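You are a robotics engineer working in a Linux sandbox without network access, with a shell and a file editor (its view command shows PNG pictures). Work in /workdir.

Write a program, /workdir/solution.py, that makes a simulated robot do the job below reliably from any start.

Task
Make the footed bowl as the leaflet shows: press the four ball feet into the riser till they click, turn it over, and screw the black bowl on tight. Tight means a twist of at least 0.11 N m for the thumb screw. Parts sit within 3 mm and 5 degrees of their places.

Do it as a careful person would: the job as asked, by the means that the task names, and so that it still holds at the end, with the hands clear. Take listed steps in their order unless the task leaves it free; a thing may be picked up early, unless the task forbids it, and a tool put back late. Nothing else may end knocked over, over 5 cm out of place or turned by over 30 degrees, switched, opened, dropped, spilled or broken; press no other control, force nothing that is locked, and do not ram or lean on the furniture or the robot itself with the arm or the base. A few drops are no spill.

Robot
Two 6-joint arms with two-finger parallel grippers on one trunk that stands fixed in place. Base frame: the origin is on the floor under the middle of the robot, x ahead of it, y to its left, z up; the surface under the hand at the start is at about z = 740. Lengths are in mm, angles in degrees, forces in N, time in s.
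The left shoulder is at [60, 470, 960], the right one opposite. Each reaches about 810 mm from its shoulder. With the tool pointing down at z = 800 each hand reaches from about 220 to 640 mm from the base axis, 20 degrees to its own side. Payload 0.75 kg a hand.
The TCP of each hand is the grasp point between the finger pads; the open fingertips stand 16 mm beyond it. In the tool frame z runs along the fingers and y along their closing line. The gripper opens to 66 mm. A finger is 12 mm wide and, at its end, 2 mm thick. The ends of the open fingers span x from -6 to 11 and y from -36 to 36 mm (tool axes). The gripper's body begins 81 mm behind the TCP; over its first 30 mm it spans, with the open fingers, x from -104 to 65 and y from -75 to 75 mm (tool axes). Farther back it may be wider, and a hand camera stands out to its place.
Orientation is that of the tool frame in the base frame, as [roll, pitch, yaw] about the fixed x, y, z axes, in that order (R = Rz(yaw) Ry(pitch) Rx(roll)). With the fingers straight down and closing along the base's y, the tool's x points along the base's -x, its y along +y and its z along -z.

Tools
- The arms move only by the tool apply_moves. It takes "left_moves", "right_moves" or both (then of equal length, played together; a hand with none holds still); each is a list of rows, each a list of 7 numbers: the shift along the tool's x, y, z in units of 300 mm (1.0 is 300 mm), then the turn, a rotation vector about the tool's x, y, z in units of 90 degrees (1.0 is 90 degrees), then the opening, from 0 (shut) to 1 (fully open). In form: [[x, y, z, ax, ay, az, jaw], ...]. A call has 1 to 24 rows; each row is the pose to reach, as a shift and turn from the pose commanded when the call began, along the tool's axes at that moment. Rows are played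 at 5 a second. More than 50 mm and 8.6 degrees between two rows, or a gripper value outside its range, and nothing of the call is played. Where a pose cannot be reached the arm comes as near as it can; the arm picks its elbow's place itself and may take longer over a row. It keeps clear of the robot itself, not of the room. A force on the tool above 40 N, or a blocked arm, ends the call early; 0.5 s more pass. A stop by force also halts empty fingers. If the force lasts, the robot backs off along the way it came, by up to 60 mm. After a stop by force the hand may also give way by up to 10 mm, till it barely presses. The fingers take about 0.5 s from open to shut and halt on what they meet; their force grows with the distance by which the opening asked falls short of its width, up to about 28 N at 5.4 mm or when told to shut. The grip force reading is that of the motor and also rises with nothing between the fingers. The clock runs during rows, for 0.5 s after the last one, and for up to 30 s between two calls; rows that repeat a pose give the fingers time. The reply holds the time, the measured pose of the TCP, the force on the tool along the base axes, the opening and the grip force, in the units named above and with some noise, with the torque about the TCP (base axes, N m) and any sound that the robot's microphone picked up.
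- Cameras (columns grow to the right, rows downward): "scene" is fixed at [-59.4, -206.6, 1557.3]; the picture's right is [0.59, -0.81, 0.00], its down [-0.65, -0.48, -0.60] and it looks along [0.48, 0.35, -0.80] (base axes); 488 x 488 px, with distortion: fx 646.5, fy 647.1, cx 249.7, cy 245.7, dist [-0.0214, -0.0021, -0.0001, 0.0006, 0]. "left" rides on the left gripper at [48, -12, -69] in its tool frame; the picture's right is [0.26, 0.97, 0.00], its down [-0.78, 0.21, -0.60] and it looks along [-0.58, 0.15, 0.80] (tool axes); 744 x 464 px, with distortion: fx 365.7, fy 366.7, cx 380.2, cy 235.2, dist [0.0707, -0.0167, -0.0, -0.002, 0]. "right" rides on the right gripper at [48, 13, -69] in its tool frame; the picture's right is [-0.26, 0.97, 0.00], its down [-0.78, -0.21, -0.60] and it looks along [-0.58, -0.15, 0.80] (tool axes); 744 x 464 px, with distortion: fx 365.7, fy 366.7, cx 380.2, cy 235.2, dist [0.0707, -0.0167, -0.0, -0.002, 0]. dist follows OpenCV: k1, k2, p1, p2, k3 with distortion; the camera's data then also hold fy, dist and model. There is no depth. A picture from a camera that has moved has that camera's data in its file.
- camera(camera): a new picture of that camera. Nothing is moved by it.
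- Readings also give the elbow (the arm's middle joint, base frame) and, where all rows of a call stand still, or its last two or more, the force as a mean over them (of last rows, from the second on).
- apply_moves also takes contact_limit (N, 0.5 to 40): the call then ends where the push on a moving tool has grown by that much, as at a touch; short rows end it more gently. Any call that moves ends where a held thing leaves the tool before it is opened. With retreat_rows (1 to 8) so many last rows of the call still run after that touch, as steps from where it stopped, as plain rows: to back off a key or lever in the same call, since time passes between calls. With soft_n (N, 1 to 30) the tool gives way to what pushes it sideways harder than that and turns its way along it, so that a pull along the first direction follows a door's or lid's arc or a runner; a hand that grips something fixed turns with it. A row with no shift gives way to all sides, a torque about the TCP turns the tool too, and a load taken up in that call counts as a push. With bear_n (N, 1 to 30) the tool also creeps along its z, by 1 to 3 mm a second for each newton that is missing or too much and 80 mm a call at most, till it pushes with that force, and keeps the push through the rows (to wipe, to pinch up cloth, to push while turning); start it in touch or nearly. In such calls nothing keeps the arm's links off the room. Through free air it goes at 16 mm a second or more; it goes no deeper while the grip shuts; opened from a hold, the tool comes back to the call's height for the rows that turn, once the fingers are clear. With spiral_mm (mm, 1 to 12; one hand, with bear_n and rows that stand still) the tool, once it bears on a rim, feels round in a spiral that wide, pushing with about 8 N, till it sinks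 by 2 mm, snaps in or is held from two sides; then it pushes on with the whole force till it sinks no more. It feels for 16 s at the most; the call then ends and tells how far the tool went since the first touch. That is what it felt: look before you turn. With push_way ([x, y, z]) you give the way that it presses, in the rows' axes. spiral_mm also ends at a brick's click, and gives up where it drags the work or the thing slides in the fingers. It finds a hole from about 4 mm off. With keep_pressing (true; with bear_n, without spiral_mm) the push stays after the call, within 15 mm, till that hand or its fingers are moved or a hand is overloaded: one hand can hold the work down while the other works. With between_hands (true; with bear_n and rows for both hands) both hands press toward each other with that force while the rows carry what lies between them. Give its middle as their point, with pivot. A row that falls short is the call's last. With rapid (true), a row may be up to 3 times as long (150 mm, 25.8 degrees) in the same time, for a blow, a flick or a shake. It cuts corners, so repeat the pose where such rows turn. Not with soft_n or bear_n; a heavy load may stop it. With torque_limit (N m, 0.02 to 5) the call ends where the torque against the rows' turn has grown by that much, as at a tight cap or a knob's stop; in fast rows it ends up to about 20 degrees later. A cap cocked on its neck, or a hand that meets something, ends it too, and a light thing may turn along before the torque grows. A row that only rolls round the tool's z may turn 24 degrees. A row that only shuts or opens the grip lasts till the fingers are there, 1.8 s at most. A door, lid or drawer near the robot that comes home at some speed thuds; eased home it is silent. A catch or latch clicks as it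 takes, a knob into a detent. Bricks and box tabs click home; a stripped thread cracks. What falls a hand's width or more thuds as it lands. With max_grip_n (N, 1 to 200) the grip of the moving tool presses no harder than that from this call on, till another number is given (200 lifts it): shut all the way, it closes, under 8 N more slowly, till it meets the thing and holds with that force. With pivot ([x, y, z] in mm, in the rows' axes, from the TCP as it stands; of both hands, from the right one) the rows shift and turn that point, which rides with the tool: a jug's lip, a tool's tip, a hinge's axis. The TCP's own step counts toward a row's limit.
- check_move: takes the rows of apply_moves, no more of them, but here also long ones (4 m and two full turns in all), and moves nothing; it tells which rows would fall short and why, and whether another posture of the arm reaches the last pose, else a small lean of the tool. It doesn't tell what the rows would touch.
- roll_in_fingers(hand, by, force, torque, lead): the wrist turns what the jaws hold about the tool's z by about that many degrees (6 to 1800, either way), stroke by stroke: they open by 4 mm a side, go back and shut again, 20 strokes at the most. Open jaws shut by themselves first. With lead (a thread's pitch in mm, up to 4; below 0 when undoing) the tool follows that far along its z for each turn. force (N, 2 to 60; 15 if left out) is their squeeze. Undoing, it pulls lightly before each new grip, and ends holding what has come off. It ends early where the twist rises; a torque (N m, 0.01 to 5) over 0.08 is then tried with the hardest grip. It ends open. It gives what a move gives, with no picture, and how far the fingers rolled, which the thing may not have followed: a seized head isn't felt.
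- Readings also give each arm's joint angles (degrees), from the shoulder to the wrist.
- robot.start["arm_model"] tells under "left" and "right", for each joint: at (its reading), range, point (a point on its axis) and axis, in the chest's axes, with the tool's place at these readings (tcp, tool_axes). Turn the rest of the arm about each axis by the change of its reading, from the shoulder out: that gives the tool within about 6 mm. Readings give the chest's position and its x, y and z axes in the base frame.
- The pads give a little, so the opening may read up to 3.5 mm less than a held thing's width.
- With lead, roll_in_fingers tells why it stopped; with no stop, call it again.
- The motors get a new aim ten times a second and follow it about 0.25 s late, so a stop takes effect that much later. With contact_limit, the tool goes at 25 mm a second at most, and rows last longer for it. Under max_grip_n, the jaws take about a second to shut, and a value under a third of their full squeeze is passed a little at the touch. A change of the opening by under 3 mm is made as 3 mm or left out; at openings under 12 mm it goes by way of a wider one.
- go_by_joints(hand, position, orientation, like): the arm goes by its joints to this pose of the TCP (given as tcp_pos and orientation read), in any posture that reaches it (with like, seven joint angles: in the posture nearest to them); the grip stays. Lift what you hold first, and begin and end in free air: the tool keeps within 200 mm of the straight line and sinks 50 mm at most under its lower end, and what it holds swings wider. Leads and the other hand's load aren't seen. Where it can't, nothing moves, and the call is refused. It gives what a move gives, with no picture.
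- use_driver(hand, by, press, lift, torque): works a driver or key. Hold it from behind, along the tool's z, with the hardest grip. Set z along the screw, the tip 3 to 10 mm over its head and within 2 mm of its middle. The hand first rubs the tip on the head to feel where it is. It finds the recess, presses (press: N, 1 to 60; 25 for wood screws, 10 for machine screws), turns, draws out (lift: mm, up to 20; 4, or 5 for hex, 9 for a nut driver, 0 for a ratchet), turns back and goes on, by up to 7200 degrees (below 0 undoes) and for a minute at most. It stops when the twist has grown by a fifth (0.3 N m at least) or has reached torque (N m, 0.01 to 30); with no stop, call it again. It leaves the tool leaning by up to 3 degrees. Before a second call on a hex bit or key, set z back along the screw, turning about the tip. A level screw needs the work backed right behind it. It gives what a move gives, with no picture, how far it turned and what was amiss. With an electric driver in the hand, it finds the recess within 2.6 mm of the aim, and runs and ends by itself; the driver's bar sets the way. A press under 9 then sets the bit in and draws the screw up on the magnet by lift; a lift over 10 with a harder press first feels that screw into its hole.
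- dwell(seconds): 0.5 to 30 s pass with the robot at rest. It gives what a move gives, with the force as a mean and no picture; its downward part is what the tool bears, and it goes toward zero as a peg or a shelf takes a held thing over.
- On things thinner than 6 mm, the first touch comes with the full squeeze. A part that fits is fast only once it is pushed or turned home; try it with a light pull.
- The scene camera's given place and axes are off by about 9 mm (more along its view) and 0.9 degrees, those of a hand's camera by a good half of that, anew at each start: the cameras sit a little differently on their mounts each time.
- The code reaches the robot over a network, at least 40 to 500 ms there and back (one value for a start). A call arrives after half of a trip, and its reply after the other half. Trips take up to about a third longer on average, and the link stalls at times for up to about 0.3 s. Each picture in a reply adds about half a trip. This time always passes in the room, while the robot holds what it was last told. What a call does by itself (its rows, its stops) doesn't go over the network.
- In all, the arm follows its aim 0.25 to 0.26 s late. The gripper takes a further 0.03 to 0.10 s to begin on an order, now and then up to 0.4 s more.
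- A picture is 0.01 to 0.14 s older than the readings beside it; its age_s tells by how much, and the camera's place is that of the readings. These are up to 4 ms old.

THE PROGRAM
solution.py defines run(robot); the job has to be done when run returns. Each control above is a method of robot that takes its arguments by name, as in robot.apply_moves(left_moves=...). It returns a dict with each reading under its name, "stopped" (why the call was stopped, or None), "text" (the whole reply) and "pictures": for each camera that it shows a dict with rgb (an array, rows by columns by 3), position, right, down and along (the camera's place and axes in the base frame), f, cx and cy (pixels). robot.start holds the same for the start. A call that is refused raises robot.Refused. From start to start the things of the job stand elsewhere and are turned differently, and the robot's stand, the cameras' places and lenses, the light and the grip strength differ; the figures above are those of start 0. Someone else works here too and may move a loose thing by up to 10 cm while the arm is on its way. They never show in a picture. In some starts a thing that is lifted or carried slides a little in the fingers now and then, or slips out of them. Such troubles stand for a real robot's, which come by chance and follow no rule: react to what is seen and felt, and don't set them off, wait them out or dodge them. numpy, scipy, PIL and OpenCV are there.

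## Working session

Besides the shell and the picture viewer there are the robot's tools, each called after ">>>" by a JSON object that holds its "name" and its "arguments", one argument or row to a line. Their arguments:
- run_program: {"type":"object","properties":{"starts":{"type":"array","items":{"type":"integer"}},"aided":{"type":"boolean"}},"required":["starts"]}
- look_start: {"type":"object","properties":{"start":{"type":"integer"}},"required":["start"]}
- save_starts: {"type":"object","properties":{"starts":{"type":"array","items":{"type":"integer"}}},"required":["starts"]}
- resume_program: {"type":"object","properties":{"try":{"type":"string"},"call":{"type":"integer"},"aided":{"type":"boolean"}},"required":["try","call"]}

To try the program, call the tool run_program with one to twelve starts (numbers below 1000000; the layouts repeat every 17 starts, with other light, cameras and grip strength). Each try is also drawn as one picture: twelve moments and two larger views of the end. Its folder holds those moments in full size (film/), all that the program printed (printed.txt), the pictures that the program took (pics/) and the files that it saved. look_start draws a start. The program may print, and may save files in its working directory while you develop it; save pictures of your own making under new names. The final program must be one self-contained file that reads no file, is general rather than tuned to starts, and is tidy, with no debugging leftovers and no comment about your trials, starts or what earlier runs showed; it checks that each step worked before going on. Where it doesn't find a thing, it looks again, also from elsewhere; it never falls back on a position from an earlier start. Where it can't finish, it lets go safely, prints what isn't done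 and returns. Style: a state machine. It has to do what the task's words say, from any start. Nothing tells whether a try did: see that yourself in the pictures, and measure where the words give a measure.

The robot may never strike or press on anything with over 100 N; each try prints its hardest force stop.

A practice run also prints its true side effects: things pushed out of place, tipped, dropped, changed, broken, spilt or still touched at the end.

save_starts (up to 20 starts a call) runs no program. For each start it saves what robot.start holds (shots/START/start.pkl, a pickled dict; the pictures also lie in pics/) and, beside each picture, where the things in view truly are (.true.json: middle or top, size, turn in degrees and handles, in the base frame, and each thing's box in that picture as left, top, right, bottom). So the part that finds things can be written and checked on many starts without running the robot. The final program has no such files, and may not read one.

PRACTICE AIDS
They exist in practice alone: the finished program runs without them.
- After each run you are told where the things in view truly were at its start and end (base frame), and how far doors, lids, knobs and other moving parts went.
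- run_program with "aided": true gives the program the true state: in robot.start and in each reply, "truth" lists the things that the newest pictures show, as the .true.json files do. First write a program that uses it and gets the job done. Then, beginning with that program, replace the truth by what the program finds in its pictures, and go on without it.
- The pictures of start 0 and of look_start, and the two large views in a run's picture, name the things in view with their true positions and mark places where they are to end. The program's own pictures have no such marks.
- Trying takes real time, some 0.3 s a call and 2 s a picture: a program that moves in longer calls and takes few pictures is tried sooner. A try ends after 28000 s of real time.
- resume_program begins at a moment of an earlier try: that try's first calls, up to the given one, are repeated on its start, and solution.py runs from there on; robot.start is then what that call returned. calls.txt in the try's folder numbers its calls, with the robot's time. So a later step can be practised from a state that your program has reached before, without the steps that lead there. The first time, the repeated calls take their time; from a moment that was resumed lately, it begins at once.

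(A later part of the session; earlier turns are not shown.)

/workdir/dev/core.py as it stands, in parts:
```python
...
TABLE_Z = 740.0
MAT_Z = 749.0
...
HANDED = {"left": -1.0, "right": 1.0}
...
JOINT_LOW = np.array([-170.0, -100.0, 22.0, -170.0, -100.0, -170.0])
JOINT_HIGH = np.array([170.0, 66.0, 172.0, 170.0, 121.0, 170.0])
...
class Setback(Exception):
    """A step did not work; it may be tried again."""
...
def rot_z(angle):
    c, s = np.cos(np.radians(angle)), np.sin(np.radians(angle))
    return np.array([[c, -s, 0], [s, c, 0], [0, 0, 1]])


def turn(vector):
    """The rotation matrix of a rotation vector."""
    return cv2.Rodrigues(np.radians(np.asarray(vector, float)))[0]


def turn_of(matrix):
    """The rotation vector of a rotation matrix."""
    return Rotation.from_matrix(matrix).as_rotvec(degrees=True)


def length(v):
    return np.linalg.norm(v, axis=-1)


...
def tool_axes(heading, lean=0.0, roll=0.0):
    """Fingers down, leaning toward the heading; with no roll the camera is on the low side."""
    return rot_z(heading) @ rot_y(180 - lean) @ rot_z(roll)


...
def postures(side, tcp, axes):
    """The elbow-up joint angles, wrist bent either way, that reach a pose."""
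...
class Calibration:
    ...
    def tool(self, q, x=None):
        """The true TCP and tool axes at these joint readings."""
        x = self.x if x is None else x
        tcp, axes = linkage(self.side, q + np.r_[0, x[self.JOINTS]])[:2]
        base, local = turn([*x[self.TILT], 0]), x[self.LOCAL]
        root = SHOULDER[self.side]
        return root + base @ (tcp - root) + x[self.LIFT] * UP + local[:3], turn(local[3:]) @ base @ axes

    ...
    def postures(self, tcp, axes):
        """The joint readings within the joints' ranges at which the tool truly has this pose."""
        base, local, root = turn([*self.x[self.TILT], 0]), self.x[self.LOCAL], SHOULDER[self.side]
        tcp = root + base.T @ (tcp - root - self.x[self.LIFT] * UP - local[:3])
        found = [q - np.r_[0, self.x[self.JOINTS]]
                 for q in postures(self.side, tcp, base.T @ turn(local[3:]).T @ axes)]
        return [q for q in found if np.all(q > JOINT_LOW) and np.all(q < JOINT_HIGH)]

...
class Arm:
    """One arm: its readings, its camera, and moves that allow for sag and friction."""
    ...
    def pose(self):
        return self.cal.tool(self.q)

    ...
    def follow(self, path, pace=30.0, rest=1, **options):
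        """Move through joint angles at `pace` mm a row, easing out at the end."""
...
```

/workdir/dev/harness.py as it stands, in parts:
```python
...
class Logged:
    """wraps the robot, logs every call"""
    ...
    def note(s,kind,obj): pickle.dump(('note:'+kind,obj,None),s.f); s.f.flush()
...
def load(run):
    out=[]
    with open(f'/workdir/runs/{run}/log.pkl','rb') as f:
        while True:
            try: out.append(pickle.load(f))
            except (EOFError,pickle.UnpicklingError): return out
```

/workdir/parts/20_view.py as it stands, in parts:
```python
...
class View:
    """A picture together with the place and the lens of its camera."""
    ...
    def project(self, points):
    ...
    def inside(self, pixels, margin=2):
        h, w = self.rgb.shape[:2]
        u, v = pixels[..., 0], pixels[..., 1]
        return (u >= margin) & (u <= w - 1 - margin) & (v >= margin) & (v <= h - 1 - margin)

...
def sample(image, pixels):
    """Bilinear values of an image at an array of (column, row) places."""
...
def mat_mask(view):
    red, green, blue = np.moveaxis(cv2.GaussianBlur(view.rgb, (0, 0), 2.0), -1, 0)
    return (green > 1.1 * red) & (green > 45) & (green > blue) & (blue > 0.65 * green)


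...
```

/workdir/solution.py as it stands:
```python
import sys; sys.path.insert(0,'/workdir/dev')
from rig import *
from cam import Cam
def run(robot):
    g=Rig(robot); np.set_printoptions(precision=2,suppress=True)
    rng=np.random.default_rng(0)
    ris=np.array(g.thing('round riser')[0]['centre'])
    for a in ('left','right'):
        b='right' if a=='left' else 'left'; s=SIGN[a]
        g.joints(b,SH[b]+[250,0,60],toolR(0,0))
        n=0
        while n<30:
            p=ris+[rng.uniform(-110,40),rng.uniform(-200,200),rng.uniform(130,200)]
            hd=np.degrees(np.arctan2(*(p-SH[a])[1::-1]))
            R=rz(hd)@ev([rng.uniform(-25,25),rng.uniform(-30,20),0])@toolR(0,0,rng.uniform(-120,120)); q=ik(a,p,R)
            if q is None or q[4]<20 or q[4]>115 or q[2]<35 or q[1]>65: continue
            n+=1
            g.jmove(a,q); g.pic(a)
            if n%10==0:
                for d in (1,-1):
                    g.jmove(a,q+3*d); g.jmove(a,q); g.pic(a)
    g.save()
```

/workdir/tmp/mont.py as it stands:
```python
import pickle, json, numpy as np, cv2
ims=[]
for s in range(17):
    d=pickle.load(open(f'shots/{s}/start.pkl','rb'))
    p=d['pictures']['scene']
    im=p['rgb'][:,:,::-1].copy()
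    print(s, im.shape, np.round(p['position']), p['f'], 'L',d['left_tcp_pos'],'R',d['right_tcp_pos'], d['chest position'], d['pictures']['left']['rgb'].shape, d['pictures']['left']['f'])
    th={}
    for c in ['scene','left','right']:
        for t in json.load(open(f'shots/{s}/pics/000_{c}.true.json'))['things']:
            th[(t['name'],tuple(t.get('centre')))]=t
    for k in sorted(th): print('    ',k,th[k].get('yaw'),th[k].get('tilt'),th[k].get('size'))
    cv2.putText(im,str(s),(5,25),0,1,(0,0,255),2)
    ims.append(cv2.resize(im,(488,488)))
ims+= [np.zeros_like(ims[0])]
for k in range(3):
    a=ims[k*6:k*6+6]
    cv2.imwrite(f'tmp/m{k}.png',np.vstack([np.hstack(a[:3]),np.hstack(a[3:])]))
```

```bash
cd /workdir; cat parts/20_view.py
```

```text
# ------------------------------------------------------------------ pictures

class View:
    """A picture together with the place and the lens of its camera."""

    def __init__(self, picture):
        self.rgb = np.asarray(picture["rgb"], np.float32)
        self.pos = np.array(picture["position"], float)
        u, _, vt = np.linalg.svd(np.array([picture["right"], picture["down"], picture["along"]], float).T)
        self.axes = u @ vt
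        self.lens = np.array([[picture["f"], 0, picture["cx"]],
                              [0, picture.get("fy", picture["f"]), picture["cy"]], [0, 0, 1.0]])
        self.dist = np.array(picture.get("dist", np.zeros(5)), float)
        self.soft = cv2.GaussianBlur(self.rgb, (0, 0), 1.0)
        self.fingers = np.zeros(self.rgb.shape[:2], bool)

    def project(self, points):
        c = (np.asarray(points, float) - self.pos) @ self.axes
        depth = np.maximum(c[..., 2], 1e-3)
        x, y = np.clip(c[..., 0] / depth, -1.7, 1.7), np.clip(c[..., 1] / depth, -1.7, 1.7)
        r = x * x + y * y
        k1, k2, p1, p2, k3 = self.dist
        gain = 1 + r * (k1 + r * (k2 + r * k3))
        u = x * gain + 2 * p1 * x * y + p2 * (r + 2 * x * x)
        v = y * gain + p1 * (r + 2 * y * y) + 2 * p2 * x * y
        return np.stack([self.lens[0, 0] * u + self.lens[0, 2], self.lens[1, 1] * v + self.lens[1, 2]], -1)

    def rays(self, pixels):
        pixels = np.asarray(pixels, float)
        flat = cv2.undistortPoints(pixels.reshape(-1, 1, 2), self.lens, self.dist).reshape(pixels.shape)
        return unit(np.concatenate([flat, np.ones_like(flat[..., :1])], -1)) @ self.axes.T

    def on_level(self, pixels, z):
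        """Where the pixels' rays meet the level plane at height z."""
        d = self.rays(pixels)
        return self.pos + d * ((z - self.pos[2]) / np.minimum(d[..., 2], -1e-3))[..., None]

    def pixels_per_mm(self, point):
        return self.lens[0, 0] / max((point - self.pos) @ self.axes[:, 2], 1.0)

    def inside(self, pixels, margin=2):
        h, w = self.rgb.shape[:2]
        u, v = pixels[..., 0], pixels[..., 1]
        return (u >= margin) & (u <= w - 1 - margin) & (v >= margin) & (v <= h - 1 - margin)

    def shows(self, pixels, margin=2):
        """Which pixels lie in the picture and off the hand's own fingers."""
        return self.inside(pixels, margin) & (sample(self.fingers.astype(np.float32), pixels) < 0.5)


def sample(image, pixels):
    """Bilinear values of an image at an array of (column, row) places."""
    flat = np.asarray(pixels, float).reshape(-1, 2)
    planes = image[..., None] if image.ndim == 2 else image
    values = [ndimage.map_coordinates(planes[..., k], flat[:, ::-1].T, order=1, mode="nearest")
              for k in range(planes.shape[2])]
    return np.stack(values, -1).reshape(np.shape(pixels)[:-1] + image.shape[2:])


def seek_edges(image, pixels, normals, reach):
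    """Along each normal, the steepest rise of a grey image or change of a colour one, and its size."""
    steps = np.arange(-reach - 0.5, reach + 0.6, 0.5)
    profile = sample(image, pixels[:, None] + steps[:, None] * normals[:, None])
    slope = profile[:, 2:] - profile[:, :-2]
    if image.ndim == 3:
        slope = length(slope)
    best = np.clip(slope.argmax(1), 1, slope.shape[1] - 2)
    rows = np.arange(len(best))
    a, b, c = (slope[rows, best + k] for k in (-1, 0, 1))
    shift = steps[best + 1] + 0.25 * np.clip((a - c) / np.minimum(a - 2 * b + c, -1e-6), -2, 2)
    return pixels + shift[:, None] * normals, np.where(b >= np.maximum(a, c), b, 0.0)


def mat_mask(view):
    red, green, blue = np.moveaxis(cv2.GaussianBlur(view.rgb, (0, 0), 2.0), -1, 0)
    return (green > 1.1 * red) & (green > 45) & (green > blue) & (blue > 0.65 * green)


# ------------------------------------------------------------ the mat's grid

def grid_lines(view):
    """Points on the mat's pale lines: their rays, the normals of the lines' planes, weights."""
    grey = np.log(view.rgb.mean(2) + 5)
    gx, gy, xx, xy, yy = (ndimage.gaussian_filter(grey, 1.6, order=o)
                          for o in ((0, 1), (1, 0), (0, 2), (1, 1), (2, 0)))
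    mat = ndimage.binary_erosion(mat_mask(view) & ~view.fingers, iterations=6)
    if mat.sum() < 3000:
        return None
    spread = np.hypot((xx - yy) / 2, xy)
    ridge, along = spread - (xx + yy) / 2, spread + (xx + yy) / 2
    tilt = 0.5 * np.arctan2(2 * xy, xx - yy) + np.pi / 2
    nx, ny = np.cos(tilt), np.sin(tilt)
    off = (gx * nx + gy * ny) / np.maximum(ridge, 1e-9)
    floor = max(0.0015, 3.5 * np.median(np.abs(xx[mat])))
    rows, cols = np.nonzero(mat & (ridge > floor) & (np.abs(along) < 0.45 * ridge) & (np.abs(off) < 0.6))
    if len(rows) < 150:
        return None
    keep = slice(None, None, len(rows) // 3000 + 1)
    at = rows[keep], cols[keep]
    pixels = np.c_[at[1] + off[at] * nx[at], at[0] + off[at] * ny[at]]
    rays = view.rays(pixels)
    planes = unit(np.cross(rays, view.rays(pixels + np.c_[-ny[at], nx[at]])))
    weight = np.minimum(ridge[at], np.percentile(ridge[at], 70))
    steep = rays[:, 2] < -0.3
    if steep.sum() < 150:
        return None
    return rays[steep] @ view.axes, planes[steep] @ view.axes, weight[steep] / weight[steep].mean()


def grid_heading(view, lines):
    """The heading of the mat's lines, within 45 degrees of straight ahead."""
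    _, planes, weight = lines
    normal = planes @ view.axes.T
    return np.degrees(np.angle(np.sum(weight * np.exp(4j * np.arctan2(-normal[:, 0], normal[:, 1]))))) / 4


def fit_grid(lines, pos, axes, spread):
    """Correct a camera's pose in the grid's frame, given with its covariance.

    Returns the correction (shift, turn) and the covariance left, or None.
    """
    rays, planes, weight = lines
    prior = np.linalg.inv(spread)
    twist = np.zeros(3)
    for scale in (0.15, 0.1, 0.07, 0.05, 0.04, 0.04):
        normal = planes @ (turn(twist) @ axes).T
        runs = (np.abs(normal[:, 1]) < np.abs(normal[:, 0])).astype(int)
        miss = normal[np.arange(len(runs)), runs]
        j = np.radians(np.cross(normal, np.eye(3)[runs]))
        w = weight / (1 + (miss / scale) ** 2) ** 2 / 0.15 ** 2
        hold = np.linalg.inv(spread[3:, 3:])
        twist -= np.linalg.solve(j.T @ (j * w[:, None]) + hold, j.T @ (w * miss) + hold @ twist)
    straight = np.abs(miss) < 0.15
    if straight.sum() < 120:
        return None
    rays, weight, fixed = rays[straight], weight[straight], 1 - runs[straight]
    rows = np.arange(len(rays))

    d = rays @ (turn(twist) @ axes).T
    slope = d[rows, fixed] / -d[:, 2]
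    band = 3 * np.sqrt(spread[2, 2]) + 1
    heights = pos[2] + np.arange(-band, band, 0.25)
    waves = weight * np.exp(2j * np.pi * (pos[fixed] + heights[:, None] * slope) / GRID_PITCH)
    sums = np.stack([waves[:, fixed == k].sum(1) for k in (0, 1)], 1)
    best = np.abs(sums).sum(1).argmax()
    if np.abs(sums[best]).sum() < 0.45 * weight.sum():
        return None
    x = np.r_[-np.angle(sums[best]) * GRID_PITCH / (2 * np.pi), heights[best] - pos[2], twist]

    for scale in (4, 3, 2, 1.5, 1, 1, 0.8, 0.8):
        d = rays @ (turn(x[3:]) @ axes).T
        height = pos[2] + x[2]
        slope = d[rows, fixed] / -d[:, 2]
        miss = (pos[fixed] + x[fixed] + height * slope + GRID_PITCH / 2) % GRID_PITCH - GRID_PITCH / 2
        pull = height * (np.eye(3)[fixed] + slope[:, None] * UP) / -d[:, 2:]
        pixel = length(pull) / 366
        j = np.c_[fixed == 0, fixed == 1, slope, np.radians(np.cross(d, pull))] / pixel[:, None]
        miss = miss / pixel
        w = weight / (1 + (miss / scale) ** 2) ** 2 / 3.0 ** 2
        known = j.T @ (j * w[:, None]) + prior
        x -= np.linalg.solve(known, j.T @ (w * miss) + prior @ x)
    if np.average(np.abs(miss) < 1.2, weights=weight) < 0.5 or x @ prior @ x > 80:
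        return None
    return x, np.linalg.inv(known)


# ---------------------------------------------------------------- fingertips

def fingertip_edges(width):
    """Points on the outline of both fingertips as the hand camera sees it, and the outline's way."""
    points, ways = [], []
    for s in (-1, 1):
        corner = np.array([-1.2, s * width / 2, 16])
        for run, steps, sense in (([10, 0, 0], np.linspace(0.15, 0.8, 8), -s),
                                  ([-7.95, s * 2.2, -22], np.linspace(0.06, 0.8, 10), s)):
            points.append(corner + np.outer(steps, run))
            ways.append(np.tile(sense * unit(run), (len(steps), 1)))
    return np.vstack(points), np.vstack(ways)


def fit_fingertips(view, tcp, axes, width):
    """How far the camera sits from its assumed place on the hand (tool axes), or None."""
    points, ways = fingertip_edges(width)

    def outline(shift):
        return view.project(tcp + (points - shift[..., None, :]) @ axes.T)

    way = unit(view.project(tcp + (points + ways) @ axes.T) - outline(np.zeros(3)))
    normals = np.c_[-way[:, 1], way[:, 0]]
    bright = view.soft.max(2)
    side, deep = np.arange(-10, 10.1, 1.25), np.arange(-20, 20.1, 2.0)
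    shifts = np.stack(np.meshgrid(side, side, deep), -1).reshape(-1, 3) @ (axes.T @ view.axes).T
    pixels, grey = outline(shifts), np.log(bright + 10)
    contrast = np.clip(sample(grey, pixels + 4 * normals) - sample(grey, pixels - 4 * normals), -0.7, 0.7)
    shift = shifts[contrast.mean(1).argmax()]
    for reach in (7, 4, 3):
        edges, size = seek_edges(bright, outline(shift), normals, reach)
        fit = least_squares(lambda s: np.sum((outline(s) - edges) * normals, 1) * (size > 6),
                            shift, loss="cauchy", f_scale=0.7)
        shift = fit.x
    agree = ((np.abs(fit.fun) < 1.2) & (size > 6)).reshape(2, -1).mean(1)
    return shift if agree.min() > 0.8 else None


FINGER_SHAPE = np.array([[9.3, -0.3, 16.5], [-1.8, -0.3, 16.5], [9.3, 2, 16.5], [-10, 1.7, -6], [19, 14, -22],
                         [-24, 5, -42], [27, 3, -45], [26, 22, -42]])


def finger_mask(view, tcp, axes, width):
    """The pixels that the hand's own fingers cover."""
    mask = np.zeros(view.rgb.shape[:2], np.uint8)
    for s in (-1, 1):
        corners = (FINGER_SHAPE + [0, width / 2, 0]) * [1, s, 1]
        cv2.fillConvexPoly(mask, cv2.convexHull(view.project(tcp + corners @ axes.T).astype(np.int32)), 1)
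    return mask.astype(bool)
```

```bash
cd /workdir; cat parts/40_arm.py; cat dev/harness.py dev/build.py dev/mont.py
```

```text
# ---------------------------------------------------------------------- arms

class Calibration:
    """A Kalman filter for the errors between an arm's readings and its true pose."""

    JOINTS, TILT, MOUNT, AIM = slice(0, 5), slice(5, 7), slice(7, 10), slice(10, 13)
    HEADING, ORIGIN, LIFT, LOCAL = 13, slice(14, 16), 16, slice(17, 23)
    LOCAL_SIZE = np.array([0.6, 0.6, 0.6, 0.12, 0.12, 0.12])

    def __init__(self, side, mount, aim):
        self.side, self.mount, self.aim = side, mount, aim
        self.x = np.zeros(23)
        self.spread = np.diag(np.r_[0.7, 0.7, 3, 3, 3, 0.5, 0.5, 5, 5, 5, 0.5, 0.5, 0.5,
                                    3, 30, 30, 3, self.LOCAL_SIZE] ** 2)
        self.grid_fits = 0
        self.finger_fits = 0
        self.last = None

    def tool(self, q, x=None):
        """The true TCP and tool axes at these joint readings."""
        x = self.x if x is None else x
        tcp, axes = linkage(self.side, q + np.r_[0, x[self.JOINTS]])[:2]
        base, local = turn([*x[self.TILT], 0]), x[self.LOCAL]
        root = SHOULDER[self.side]
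        return root + base @ (tcp - root) + x[self.LIFT] * UP + local[:3], turn(local[3:]) @ base @ axes

    def camera(self, q, x=None):
        x = self.x if x is None else x
        tcp, axes = self.tool(q, x)
        axes = axes @ turn(x[self.AIM])
        return tcp + axes @ (self.mount + x[self.MOUNT]), axes @ self.aim

    def postures(self, tcp, axes):
        """The joint readings within the joints' ranges at which the tool truly has this pose."""
        base, local, root = turn([*self.x[self.TILT], 0]), self.x[self.LOCAL], SHOULDER[self.side]
        tcp = root + base.T @ (tcp - root - self.x[self.LIFT] * UP - local[:3])
        found = [q - np.r_[0, self.x[self.JOINTS]]
                 for q in postures(self.side, tcp, base.T @ turn(local[3:]).T @ axes)]
        return [q for q in found if np.all(q > JOINT_LOW) and np.all(q < JOINT_HIGH)]

    def over_grid(self, q, x):
        """The camera's pose in the frame of the mat's grid."""
        pos, axes = self.camera(q, x)
        back = rot_z(-x[self.HEADING])
        return back @ (pos - [400, 0, MAT_Z]) - [*x[self.ORIGIN], 0], back @ axes

    def learn(self, slopes, change, left):
        """Take in that quantities with these slopes changed so, and have this covariance left."""
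        before = slopes @ self.spread @ slopes.T
        gain = self.spread @ slopes.T @ np.linalg.inv(before)
        self.x = self.x + gain @ change
        self.spread = self.spread - gain @ (before - left) @ gain.T

    def fade(self, q):
        """Errors that belong to one posture fade as the arm leaves it."""
        keep = np.ones(len(self.x))
        keep[self.LOCAL] = 0.9 * np.exp(-length(q - (q if self.last is None else self.last)) / 40)
        self.x = self.x * keep
        self.spread = self.spread * np.outer(keep, keep)
        self.spread[self.LOCAL, self.LOCAL] += np.diag((1 - keep[self.LOCAL] ** 2) * self.LOCAL_SIZE ** 2)
        self.last = q

    def see_fingers(self, view, q, width):
        view.pos, view.axes = self.camera(q)
        tcp, axes = self.tool(q)
        shift = fit_fingertips(view, tcp, axes, width)
        if shift is None:
            return
        slopes = np.eye(len(self.x))[self.MOUNT]
        before = slopes @ self.spread @ slopes.T
        if shift @ np.linalg.solve(before + np.eye(3), shift) < 25:
            left = np.linalg.inv(np.linalg.inv(before) + np.eye(3) / 0.6 ** 2)
            self.learn(slopes, left @ shift / 0.6 ** 2, left)
            self.finger_fits += 1

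    def see_grid(self, view, q):
        view.pos, view.axes = self.camera(q)
        lines = grid_lines(view)
        if lines is None or (self.grid_fits == 0 and len(lines[0]) < 600):
            return False
        if self.grid_fits == 0:
            self.x[self.HEADING] = grid_heading(view, lines)
        pos, axes = self.over_grid(q, self.x)
        slopes = np.zeros((6, len(self.x)))
        for k, step in enumerate(0.05 * np.eye(len(self.x))):
            p, r = self.over_grid(q, self.x + step)
            slopes[:, k] = np.r_[p - pos, turn_of(r @ axes.T)] / 0.05
        if self.grid_fits < 3 or np.diag(slopes @ self.spread @ slopes.T)[:2].max() > 2.0 ** 2:
            self.spread[self.ORIGIN, self.ORIGIN] += 30.0 ** 2 * np.eye(2)
        fit = fit_grid(lines, pos, axes, slopes @ self.spread @ slopes.T)
        if fit is None:
            return False
        self.learn(slopes, *fit)
        for _ in range(2):
            p, r = self.over_grid(q, self.x)
            rest = np.r_[pos + fit[0][:3] - p, turn_of(turn(fit[0][3:]) @ axes @ r.T)]
            self.learn(slopes, rest, slopes @ self.spread @ slopes.T)
        self.grid_fits += 1
        return True


class Arm:
    """One arm: its readings, its camera, and moves that allow for sag and friction."""

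    def __init__(self, robot, side, readings):
        self.robot, self.side, self.readings = robot, side, readings
        view = View(robot.start["pictures"][side])
        tcp, axes = self.read_pose()
        self.cal = Calibration(side, axes.T @ (view.pos - tcp), axes.T @ view.axes)
        self.aimed = self.q - self.sag(self.q)
        self.way = np.zeros(6)
        self.bias = np.zeros((2, 6))
        self.opening = min(self.width, FULL_OPEN)

    def reading(self, name):
        return np.array(self.readings[self.side + "_" + name], float)

    def read_pose(self):
        roll, pitch, yaw = self.reading("orientation")
        return self.reading("tcp_pos"), rot_z(yaw) @ rot_y(pitch) @ rot_x(roll)

    @property
    def q(self):
        return joints_at(self.side, *self.read_pose(), np.delete(self.reading("joint angles"), 2))

    @property
    def width(self):
        return float(self.reading("width"))

    def pose(self):
        return self.cal.tool(self.q)

    def look(self):
        """A picture from the hand camera, with the camera's true pose."""
        view = View(self.robot.camera(camera=self.side)["pictures"][self.side])
        axes = view.axes @ self.cal.aim.T
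        q = joints_at(self.side, view.pos - axes @ self.cal.mount, axes, self.q)
        self.cal.fade(q)
        if self.cal.finger_fits < 4 and self.width > 60:
            self.cal.see_fingers(view, q, self.width)
        view.pos, view.axes = self.cal.camera(q)
        view.fingers = finger_mask(view, *self.cal.tool(q), self.width)
        view.on_grid = self.cal.see_grid(view, q)
        view.pos, view.axes = self.cal.camera(q)
        view.tool = self.cal.tool(q)
        return view

    def sag(self, q):
        """How far the joints come to rest beyond their command, friction aside."""
        tcp, _, elbow, wrist = linkage(self.side, q)
        ahead = level(HANDED[self.side] * q[0])
        reach = (0.25 * elbow + 0.45 * wrist + 0.3 * tcp - SHOULDER[self.side]) @ ahead
        return np.array([0, 0.0031 * reach, 0.0013 * ((0.6 * wrist + 0.4 * tcp - elbow) @ ahead), 0, 0.05, 0])

    def command_for(self, q):
        """The command that brings the joints to q, each moving its present way."""
        sag = self.sag(q)
        friction = np.array([0.29, 0.15 + 0.47 * abs(sag[1]), 0.45, 0.15, 0.15, 0.3])
        learnt = np.where(self.way > 0, self.bias[0], self.bias[1]) * np.abs(self.way)
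        return q - sag + self.way * friction + learnt

    def send(self, commands, **options):
        """Play joint commands as rows of tool poses; gives the reply."""
        tcp, axes = linkage(self.side, self.aimed)[:2]
        rows = []
        for command in commands:
            p, r = linkage(self.side, command)[:2]
            rows.append([*(axes.T @ (p - tcp) / 300), *(turn_of(axes.T @ r) / 90), self.opening / FULL_OPEN])
        reply = self.robot.apply_moves(**{self.side + "_moves": np.array(rows).tolist()}, **options)
        self.readings.update(reply)
        self.aimed = commands[-1]
        return reply

    def follow(self, path, pace=30.0, rest=1, **options):
        """Move through joint angles at `pace` mm a row, easing out at the end."""
        path = np.vstack([self.q, path])
        steps = np.diff(path, axis=0)
        moves = [jacobian(self.side, q) @ step for q, step in zip(path, steps)]
        cost = [max(length(m[:3]) / pace, length(m[3:]) / min(6.0, pace / 3), np.abs(s).max() / 12, 1e-6)
                for m, s in zip(moves, steps)]
        marks = np.r_[0, np.cumsum(cost)]
        tail = np.array([0.9, 0.35, 0.1, 0.0])
        body = np.linspace(marks[-1], 0.9, max(int(np.ceil(marks[-1] - 0.9)), 0) + 1)[1:-1]
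        commands, last = [], path[0]
        for left in np.r_[body, tail[tail < 0.8 * marks[-1]]]:
            q = np.array([np.interp(marks[-1] - left, marks, joint) for joint in path.T])
            moving = np.abs(q - last) > 0.04
            self.way = np.where(moving, np.sign(q - last), self.way)
            last = np.where(moving, q, last)
            commands.append(self.command_for(q))
        commands = self.spaced(commands + commands[-1:] * rest)
        for k in range(0, len(commands), 24):
            reply = self.send(commands[k:k + 24], **options)
            if reply["stopped"]:
                break
        return reply

    def spaced(self, commands):
        """The commands with more put between any two that are too far apart for a row."""
        out, last = [], self.aimed
        for command in commands:
            (p, r), (p0, r0) = linkage(self.side, command)[:2], linkage(self.side, last)[:2]
            parts = int(max(length(p - p0) / 45, length(turn_of(r @ r0.T)) / 8)) + 1
            out += [last + (command - last) * (k + 1) / parts for k in range(parts)]
            last = command
        return out

    def resync(self):
        """Make the commanded pose known again after a call that moved it by itself."""
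        self.way = np.zeros(6)
        command = self.command_for(self.q)
        tcp, axes = linkage(self.side, command)[:2]
        orientation = Rotation.from_matrix(axes).as_euler("xyz", degrees=True)
        self.readings.update(self.robot.go_by_joints(hand=self.side, position=tcp.tolist(),
                                                     orientation=orientation.tolist(),
                                                     like=np.insert(command, 2, 0).tolist()))
        self.aimed = command

    def grip(self, opening, rows=2, **options):
        self.opening = opening
        return self.send([self.aimed] * rows, **options)

import pickle, time
class Logged:
    """wraps the robot, logs every call"""
    def __init__(s,robot):
        s._r=robot; s.start=robot.start; s.Refused=robot.Refused; s.f=open('log.pkl','wb'); s.n=0; s.truth=robot.start.get('truth'); s.t=0
        pickle.dump(('start',{},robot.start),s.f)
    def note(s,kind,obj): pickle.dump(('note:'+kind,obj,None),s.f); s.f.flush()
    def __getattr__(s,name):
        f=getattr(s._r,name)
        def g(**k):
            s.n+=1
            try: r=f(**k)
            except s.Refused as e:
                pickle.dump((name,k,{'refused':str(e)}),s.f); print('REFUSED',name,e); raise
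            if r.get('truth'): s.truth=r['truth']
            s.t=r.get('time',s.t)
            pickle.dump((name,k,r),s.f); s.f.flush(); return r
        return g
    def thing(s,n): return [t for t in s.truth if t['name']==n]
def load(run):
    out=[]
    with open(f'/workdir/runs/{run}/log.pkl','rb') as f:
        while True:
            try: out.append(pickle.load(f))
            except (EOFError,pickle.UnpicklingError): return out
import glob,sys
src=''.join(open(f).read() for f in sorted(glob.glob('/workdir/parts/*.py'))).rstrip()+'\n'
open('/workdir/dev/core.py','w').write(src)
if len(sys.argv)>1:
    tail='' if sys.argv[1]=='final' else '\n\n'+open(sys.argv[1]).read()
    open('/workdir/solution.py','w').write(src+tail)
import sys,cv2,numpy as np,glob,os
out=sys.argv[1]; cols=int(sys.argv[2]); sc=float(sys.argv[3]); fs=sys.argv[4:]
ims=[]
for f in fs:
    im=cv2.imread(f); im=cv2.resize(im,None,fx=sc,fy=sc,interpolation=cv2.INTER_AREA if sc<1 else cv2.INTER_CUBIC)
    cv2.putText(im,os.path.basename(f)[:-4],(3,14),0,.5,(0,0,255),1); ims.append(im)
h=max(i.shape[0] for i in ims);w=max(i.shape[1] for i in ims)
ims=[np.pad(i,((0,h-i.shape[0]),(0,w-i.shape[1]),(0,0))) for i in ims]
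while len(ims)%cols: ims.append(np.zeros_like(ims[0]))
cv2.imwrite(out,np.vstack([np.hstack(ims[i:i+cols]) for i in range(0,len(ims),cols)]))
```

```bash
cd /workdir; python3 dev/mont.py tmp/a.png 2 1 start0/pics/000_left.png start0/pics/000_right.png start0/pics/000_scene.png; cat shots/0/pics/*left.true.json | head -60; ls shots/0/pics
```

```text
{"time_s": 0.0, "things": [{"name": "round riser", "centre": [387.0, 65.0, 758.0], "size": [110.0, 110.0, 18.0], "yaw": -89.0, "tilt": 0, "foot_top_z": [749.0, 767.0], "box": [178, -4, 321, 98]}, {"name": "black bowl", "centre": [400.0, 348.0, 771.0], "size": [136.0, 136.0, 50.0], "yaw": -84.0, "tilt": 14, "foot_top_z": [729.0, 813.0], "box": [500, 44, 672, 206]}, {"name": "ball foot", "centre": [506.0, 110.0, 760.0], "size": [25.0, 25.0, 34.0], "yaw": -142.0, "tilt": 81, "foot_top_z": [742.0, 778.0], "box": [280, 156, 314, 180]}, {"name": "ball foot", "centre": [493.0, 44.0, 759.0], "size": [25.0, 25.0, 34.0], "yaw": 54.0, "tilt": 66, "foot_top_z": [736.0, 782.0], "box": [217, 130, 244, 133]}, {"name": "ball foot", "centre": [304.0, 17.0, 760.0], "size": [25.0, 25.0, 34.0], "yaw": 138.0, "tilt": 81, "foot_top_z": [742.0, 778.0]}, {"name": "ball foot", "centre": [277.0, 77.0, 760.0], "size": [25.0, 25.0, 34.0], "yaw": 179.0, "tilt": 81, "foot_top_z": [742.0, 778.0]}, {"name": "thumb screw", "centre": [439.0, -125.0, 770.0], "size": [26.0, 26.0, 34.0], "yaw": -89.0, "tilt": 180, "foot_top_z": [753.0, 787.0], "box": [-15, 15, 30, 56]}, {"name": "bowl project board", "centre": [477.0, 66.0, 752.0], "size": [535.0, 560.0, 25.0], "yaw": -89.0, "tilt": 0, "foot_top_z": [740.0, 765.0], "box": [-16, -11, 599, 349]}, {"name": "bowl leaflet", "centre": [651.0, 68.0, 882.0], "size": [420.0, 193.0, 265.0], "yaw": -89.0, "tilt": 0, "foot_top_z":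 [749.0, 1014.0], "box": [-16, 190, 438, 481]}, {"name": "teal t-shirt", "centre": [428.0, -489.0, 772.0], "corners": [[306.0, -468.0, 741.0], [395.0, -577.0, 758.0], [537.0, -504.0, 769.0], [414.0, -379.0, 753.0]], "top_z": 838.0, "own_corners": [[403.0, -516.0, 741.0], [413.0, -457.0, 741.0], [398.0, -398.0, 741.0], [472.0, -533.0, 741.0]], "lies_open": 0.19, "neck": [443.0, -465.0, 801.0]}]}000_left.json
000_left.png
000_left.true.json
000_right.json
000_right.png
000_right.true.json
000_scene.json
000_scene.png
000_scene.true.json
```

View /workdir/tmp/a.png

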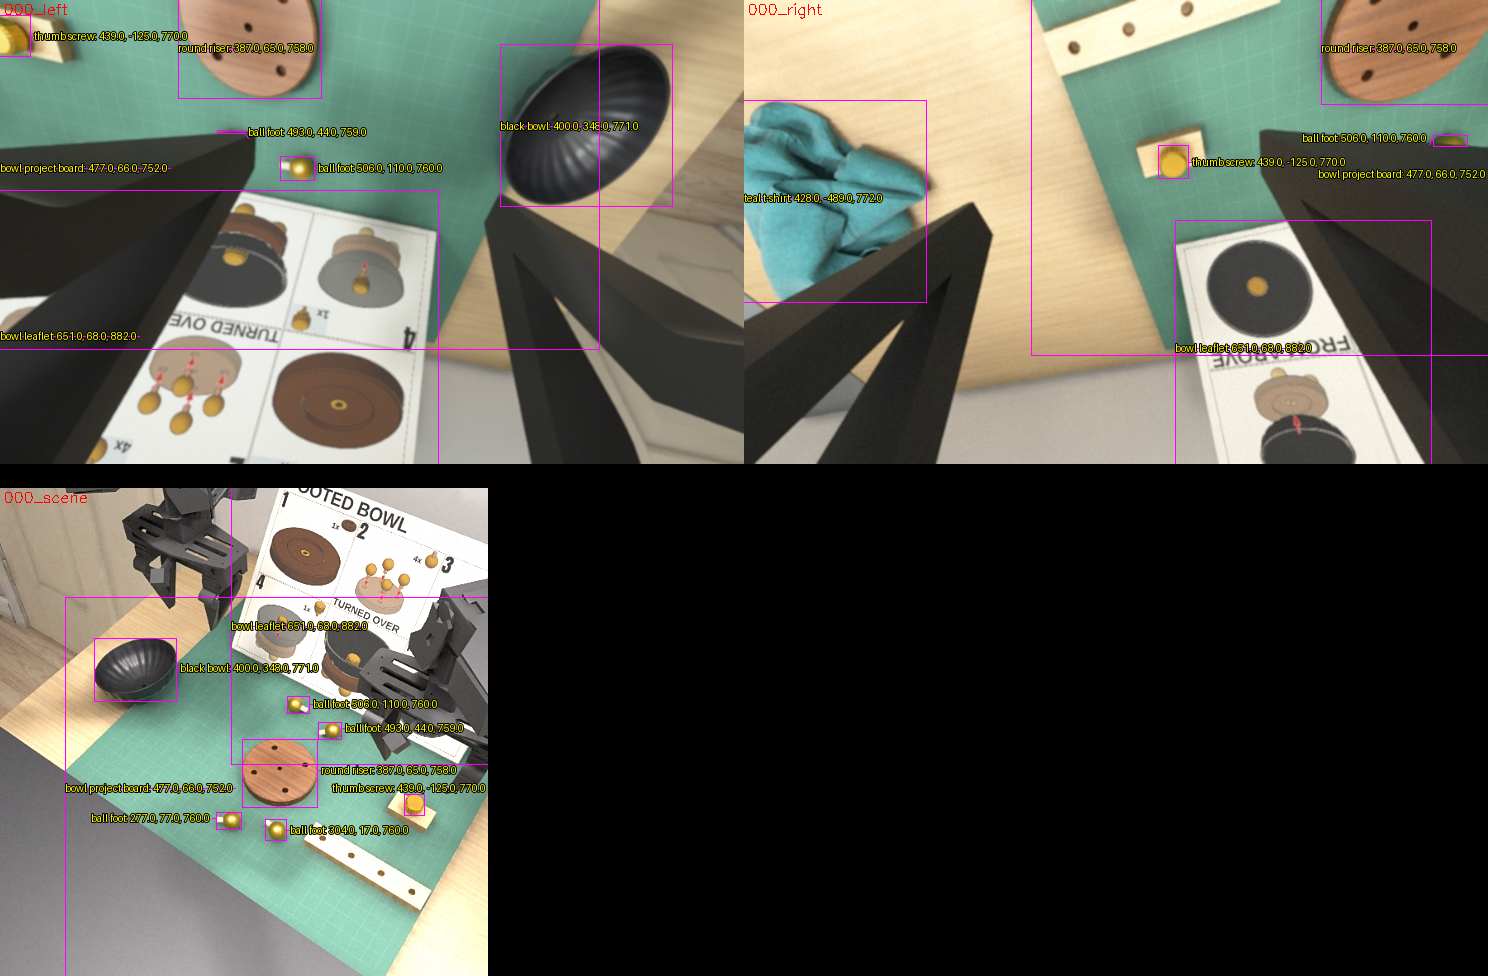

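```bash
cd /workdir; cat > parts/50_room.py <<'EOF'

# ---------------------------------------------------------------------- room

FINGER_BALLS = np.array([[1, 1, 13.5, 2.5], [6.5, 1, 13.5, 2.5], [-2, 2.5, 3, 3.5], [7, 2.5, 3, 3.5],
                         [-7, 5, -10, 5], [10, 5, -10, 5], [-12, 9, -25, 8], [14, 9, -25, 8], [1, 14, -25, 8],
                         [-14, 14, -45, 12], [16, 14, -45, 12], [-14, 14, -60, 12], [16, 14, -60, 12]])
BODY_BALLS = np.array([[x, y, -81, 13] for x in (-19, 19) for y in np.linspace(-64, 64, 7)]
                      + [[54, y, z, 9] for y in (-17, 0, 17) for z in (-75, -90)]
                      + [[x, y, z, 10] for x in (-107, -88, -69) for y in (-19, 0, 19) for z in (-99, -121)]
                      + [[0, 0, z, 42] for z in (-125, -160, -200)])


class Room:
    """What stands on the table, for keeping clear of it."""

    CELL, CORNER, SHAPE = 3.0, np.array([100.0, -520.0]), (240, 390)
    MAT_WIDTH, LEAFLET_LEAN, LEAFLET_TOP, CLUTTER_TOP = 535.0, 36.0, 1020.0, 768.0

    def __init__(self):
        rows, cols = np.indices(self.SHAPE)
        self.cells = np.dstack([self.CORNER[0] + self.CELL * rows, self.CORNER[1] + self.CELL * cols,
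                                np.full(self.SHAPE, MAT_Z)])
        self.bare = np.zeros(self.SHAPE, bool)
        self.mat_axes, self.mat_near, self.mat_middle, self.leaflet_foot = np.eye(3), 200.0, 150.0, 560.0
        self.to_clutter = np.zeros(self.SHAPE)
        self.things = {}

    def bare_in(self, view):
        """The cells at which this picture shows the bare mat."""
        pixels = view.project(self.cells)
        green = sample((mat_mask(view) & ~view.fingers).astype(np.float32), pixels) > 0.5
        return green & view.inside(pixels) & (length(self.cells - view.pos) < 2.2 * (view.pos[2] - MAT_Z))

    def find_mat(self, heading):
        """Place the mat, and the leaflet that stands on it, by the cells seen bare."""
        self.mat_axes = rot_z(heading)
        ahead, left = (self.cells[self.bare] @ self.mat_axes).T[:2]
        marks = np.arange(-600, 900, self.CELL)
        counts = np.histogram(left, marks)[0]
        fits = np.convolve(np.minimum(counts, 30), np.ones(int(self.MAT_WIDTH / self.CELL)), "same")
        self.mat_middle = marks[fits.argmax()]
        counts = np.histogram(ahead[np.abs(left - self.mat_middle) < 180], marks)[0]
        wide = marks[:-1][counts > 30]
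        if len(wide) < 80:
            raise Setback("the mat was not seen")
        self.mat_near, self.leaflet_foot = wide[0], wide[-1] + self.CELL
        self.update()

    def update(self):
        clutter = (self.inside_mat(self.cells) > 8) & ~ndimage.binary_closing(self.bare)
        self.to_clutter = ndimage.distance_transform_edt(~clutter) * self.CELL

    def clear_round(self, point, radius):
        self.bare |= length((self.cells - point)[..., :2]) < radius
        self.update()

    def inside_mat(self, points):
        """How far points lie inside the mat's near and side edges."""
        local = points @ self.mat_axes
        return np.minimum(local[..., 0] - self.mat_near,
                          self.MAT_WIDTH / 2 - np.abs(local[..., 1] - self.mat_middle))

    def to_leaflet(self, points):
        local = points @ self.mat_axes
        lean = np.radians(self.LEAFLET_LEAN)
        face = (self.leaflet_foot - local[..., 0]) * np.cos(lean) + (local[..., 2] - MAT_Z) * np.sin(lean)
        return np.maximum.reduce([face, np.abs(local[..., 1] - self.mat_middle) - 220,
                                  local[..., 2] - self.LEAFLET_TOP])

    def to_things(self, points, skip=()):
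        """The distance of points from everything but the table and the mat."""
        index = np.clip(((points[..., :2] - self.CORNER) / self.CELL).round().astype(int), 0, np.array(self.SHAPE) - 1)
        z = points[..., 2]
        gaps = [self.to_leaflet(points) - 6, np.maximum(points[..., 0] - 190, z - 840),
                np.maximum(self.to_clutter[index[..., 0], index[..., 1]] - 2, z - self.CLUTTER_TOP)]
        for name, (centre, radius, top) in self.things.items():
            if name not in skip:
                gaps.append(np.maximum(length((points - centre)[..., :2]) - radius, z - top))
        return np.minimum.reduce(gaps)

    def gap(self, arm, q, opening=None, skip=(), load=None):
        """The least distance of the arm, and of balls that stand for its load, from the room."""
        tcp, axes = arm.cal.tool(q)
        finger = FINGER_BALLS + [0, (arm.width if opening is None else opening) / 2, 0, 0]
        balls = np.vstack([finger, finger * [1, -1, 1, 1], BODY_BALLS] + ([] if load is None else [load]))
        points = tcp + balls[:, :3] @ axes.T
        floor = points[:, 2] - np.where(self.inside_mat(points) > -3, MAT_Z, TABLE_Z)
        floor[:8] += 8 * (np.arange(8) < 4)
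        floor[len(finger):len(finger) + 4] += 8
        return (np.minimum(self.to_things(points, skip), floor) - balls[:, 3]).min()


def strain(q):
    """A cost for postures near a joint's limit, the stretched arm or the straight wrist."""
    margin = np.minimum(q - JOINT_LOW, JOINT_HIGH - q)
    return np.sum(np.maximum(1 - margin / 15, 0) ** 2) * 4 + 6 * max(1 - abs(q[4]) / 25, 0) ** 2


def line_path(arm, start, tcp, axes):
    """Joint angles along the straight way from the pose at `start` to another, or None."""
    p, r = arm.cal.tool(start)
    twist = turn_of(axes @ r.T)
    parts = int(max(length(tcp - p) / 12, length(twist) / 4)) + 1
    path = [start]
    for share in np.arange(1, parts + 1) / parts:
        options = arm.cal.postures(p + share * (tcp - p), turn(share * twist) @ r)
        q = min(options, key=lambda o: np.abs(o - path[-1]).max(), default=None)
        if q is None or np.abs(q - path[-1]).max() > 30:
            return None
        path.append(q)
    return path[1:]


def free_path(room, arm, start, goal, **hand):
    """A way through joint space from one posture to another that keeps clear of the room, or None."""
    ends = room.gap(arm, start, **hand), room.gap(arm, goal, **hand)
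    for rise, fold in ((0, 0), (8, 0), (16, 4), (25, 10), (35, 15), (50, 20)):
        lift = np.array([0, -rise, fold, 0, 0, 0])
        corners = [start, *np.clip([start + lift, goal + lift], JOINT_LOW + 1, JOINT_HIGH - 1), goal]
        path = np.vstack([np.linspace(a, b, int(np.abs((b - a) * [1, 1, 1, 0.5, 0.5, 0.5]).max() / 1.5) + 2)[1:]
                          for a, b in zip(corners, corners[1:])])
        from_ends = [np.abs(path - q).max(1) for q in (start, goal)]
        needed = np.minimum.reduce([np.full(len(path), 35.0)] + [g - 2 + 1.5 * d for g, d in zip(ends, from_ends)])
        if all(room.gap(arm, q, **hand) >= need for q, need in zip(path, needed)):
            return list(path)
    return None
EOF
cat > dev/t1.py <<'EOF'
import sys; sys.path.insert(0,'/workdir/dev')
from harness import Logged
import pickle, copy
SURVEY=[(330,330,1000,0,-10),(480,330,980,-30,-5),(450,100,960,0,0),(300,80,990,-20,-15),(380,250,930,-90,5),(380,150,930,70,0)]
def goto(room,arm,tcp,axes,pace=40,**hand):
    qs=arm.cal.postures(np.array(tcp,float),axes)
    if not qs: return None
    q=min(qs,key=lambda q:strain(q)+np.abs(q-arm.q).max()/60)
    path=free_path(room,arm,arm.q,q,**hand)
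    if path is None: print('no path'); return None
    r=arm.follow(path,pace)
    print(arm.side,'err',(arm.q-q).round(2),(arm.pose()[0]-tcp).round(1),r['stopped'],round(r['time'],1))
    return q
def run(robot):
    robot=Logged(robot); rd=dict(robot.start); room=Room()
    arms={s:Arm(robot,s,rd) for s in ('left','right')}
    def look(arm,tag):
        v=arm.look(); room.bare|=room.bare_in(v); w=copy.copy(v); w.rgb=v.rgb.astype(np.uint8); del w.soft
        robot.note('view',dict(tag=tag,side=arm.side,v=w.__dict__,truth=robot.truth,fits=(arm.cal.grid_fits,arm.cal.finger_fits))); return v
    def park(arm):
        s=-HANDED[arm.side]; goto(room,arm,(380,s*470,1040),tool_axes(0))
    look(arms['right'],'start'); park(arms['right'])
    for side in ('left','right'):
        arm=arms[side]; s=-HANDED[side]
        if side=='left': look(arm,'start')
        for k,(x,y,z,h,l) in enumerate(SURVEY):
            if arm.cal.finger_fits>=3: arm.opening=0
            goto(room,arm,(x,s*y,z),tool_axes(s*h,l)); look(arm,'survey')
        print(side,arm.cal.grid_fits,arm.cal.finger_fits,arm.cal.x[:17].round(1))
        park(arm)
    room.find_mat(arms['left'].cal.x[13]); print('mat',room.mat_near,room.mat_middle,room.leaflet_foot)
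    robot.note('room',room.__dict__)
EOF
python3 dev/build.py dev/t1.py; python3 -c "import solution"
```

```text
(no output)
```

>>> {"name": "run_program", "arguments": {
  "starts": [0],
  "aided": true
}}

```text
start 0: the program ran to its end; ended at 55 s after 31 calls; force stops 0; side effects: none; picture: runs/008_start0/film.png
truly, at the start (base frame, mm): round riser middle [387.0, 65.0, 758.0], turned -89.0 degrees; black bowl middle [400.0, 348.0, 771.0], turned -84.0 degrees; ball foot middle [506.0, 110.0, 760.0], turned -142.0 degrees; ball foot middle [493.0, 44.0, 759.0], turned 54.0 degrees; ball foot middle [304.0, 17.0, 760.0], turned 138.0 degrees; ball foot middle [277.0, 77.0, 760.0], turned 179.0 degrees; thumb screw middle [439.0, -125.0, 770.0], turned -89.0 degrees; bowl project board middle [477.0, 66.0, 752.0], turned -89.0 degrees; bowl leaflet middle [651.0, 68.0, 882.0], turned -89.0 degrees; teal t-shirt middle [428.0, -489.0, 772.0], its own corners (two of the hem, then the upper outer ends) [[403.0, -516.0, 741.0], [413.0, -457.0, 741.0], [398.0, -398.0, 741.0], [472.0, -533.0, 741.0]], the middle of its top edge [443.0, -465.0, 801.0], 19% lying open
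truly, at the end (base frame, mm): round riser middle [387.0, 65.0, 758.0], turned -89.0 degrees; black bowl middle [400.0, 348.0, 771.0], turned -84.0 degrees; ball foot middle [506.0, 110.0, 760.0], turned -142.0 degrees; ball foot middle [493.0, 44.0, 759.0], turned 54.0 degrees; ball foot middle [304.0, 17.0, 760.0], turned 138.0 degrees; ball foot middle [277.0, 77.0, 760.0], turned 179.0 degrees; thumb screw middle [439.0, -125.0, 770.0], turned -89.0 degrees; teal t-shirt middle [428.0, -489.0, 772.0], its own corners (two of the hem, then the upper outer ends) [[403.0, -516.0, 741.0], [413.0, -457.0, 741.0], [398.0, -398.0, 741.0], [472.0, -533.0, 741.0]], the middle of its top edge [443.0, -465.0, 801.0], 19% lying open
right err [-0.04  0.52 -0.15 -0.22 -0.28 -0.28] [ 2.3 -1.  -2.1] None 3.4
left err [ 0.09  0.29 -0.01 -0.17 -0.07 -0.22] [ 0.5 -0.1 -1.5] None 5.9
left err [ 0.15  0.26 -0.22 -0.15  0.25  0.08] [-0.1 -0.7 -0.9] None 8.4
left err [ 0.03 -0.14  0.34  0.12 -0.12 -0.16] [-1.  -0.  -0.5] None 11.3
left err [-0.24 -0.07  0.32 -0.06 -0.1  -0.33] [ 1.4  1.8 -1. ] None 13.8
left err [ 0.21  0.14  0.01 -0.28 -0.09  0.17] [-0.2 -0.5 -1. ] None 17.8
left err [-0.09  0.16  0.18 -0.03 -0.32 -0.27] [ 0.7  0.5 -2.2] None 25.3
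left 7 3 [ -0.2  -0.2   1.6  -3.6  -3.2  -0.2   0.4   2.1   0.8  -3.9   0.6   0.3
   0.1   0.1 -14.8 -31.7   0.4]
left err [0.15 0.06 0.1  0.14 0.07 0.18] [-0.6 -1.3 -0.9] None 29.2
right err [-0.22  0.14  0.37 -0.17 -0.23 -0.07] [ 0.  -1.9 -2.6] None 31.4
right err [ 0.1   0.16 -0.21 -0.01  0.54  0.22] [-1.1  0.4 -0. ] None 34.1
right err [ 0.03  0.38 -0.32  0.01  0.23  0.02] [-0.1  0.4 -1.9] None 36.8
right err [-0.17 -0.02  0.04 -0.19 -0.05 -0.2 ] [ 1.7 -1.1 -0.1] None 39.2
right err [-0.13  0.05 -0.12 -0.16  0.05 -0.07] [ 1.2 -0.9  0.3] None 43.3
right err [ 0.04  0.16  0.19 -0.22 -0.04 -0.16] [-0.3 -0.9 -2.2] None 50.8
right 7 3 [  0.    0.   -1.   -0.6   1.5  -0.2  -0.1  -3.9   0.9  10.4   0.1  -0.3
   0.    0.6  21.9 -11.   -0. ]
right err [ 0.15  0.08 -0.05  0.08  0.17  0.25] [-0.3  1.1 -0.2] None 54.6
mat 99.0 60.0 570.0
```

```bash
cd /workdir; cat >> dev/harness.py <<'EOF'
def views(run):
    import numpy as np, cv2, core
    out=[]
    for name,k,r in load(run):
        if name=='note:view':
            v=core.View.__new__(core.View); v.__dict__.update(k['v']); v.rgb=v.rgb.astype(np.float32); v.soft=cv2.GaussianBlur(v.rgb,(0,0),1.0)
            v.tag=k['tag']; v.side=k['side']; v.truth=k['truth']; v.info=k; out.append(v)
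    return out
def sheet(path,ims,cols,sc=1.0):
    import numpy as np, cv2
    ims=[cv2.resize(np.clip(i if i.ndim==3 else np.dstack([i]*3),0,255).astype(np.uint8),None,fx=sc,fy=sc,interpolation=cv2.INTER_AREA if sc<1 else cv2.INTER_CUBIC) for i in ims]
    h=max(i.shape[0] for i in ims);w=max(i.shape[1] for i in ims)
    ims=[np.pad(i,((0,h-i.shape[0]+1),(0,w-i.shape[1]+1),(0,0))) for i in ims]
    while len(ims)%cols: ims.append(np.zeros_like(ims[0]))
    cv2.imwrite(path,np.vstack([np.hstack(ims[i:i+cols]) for i in range(0,len(ims),cols)])[...,::-1])
EOF
cd dev; python3 -c "
from harness import *
import numpy as np
vs=views('008_start0'); room=[k for n,k,r in load('008_start0') if n=='note:room'][0]
sheet('../tmp/a.png',[v.rgb for v in vs]+[np.kron(room['bare'][::-1,::-1]*255,np.ones((2,2)))[:464,:744]],4,0.5)"
```

```text
(no output)
```

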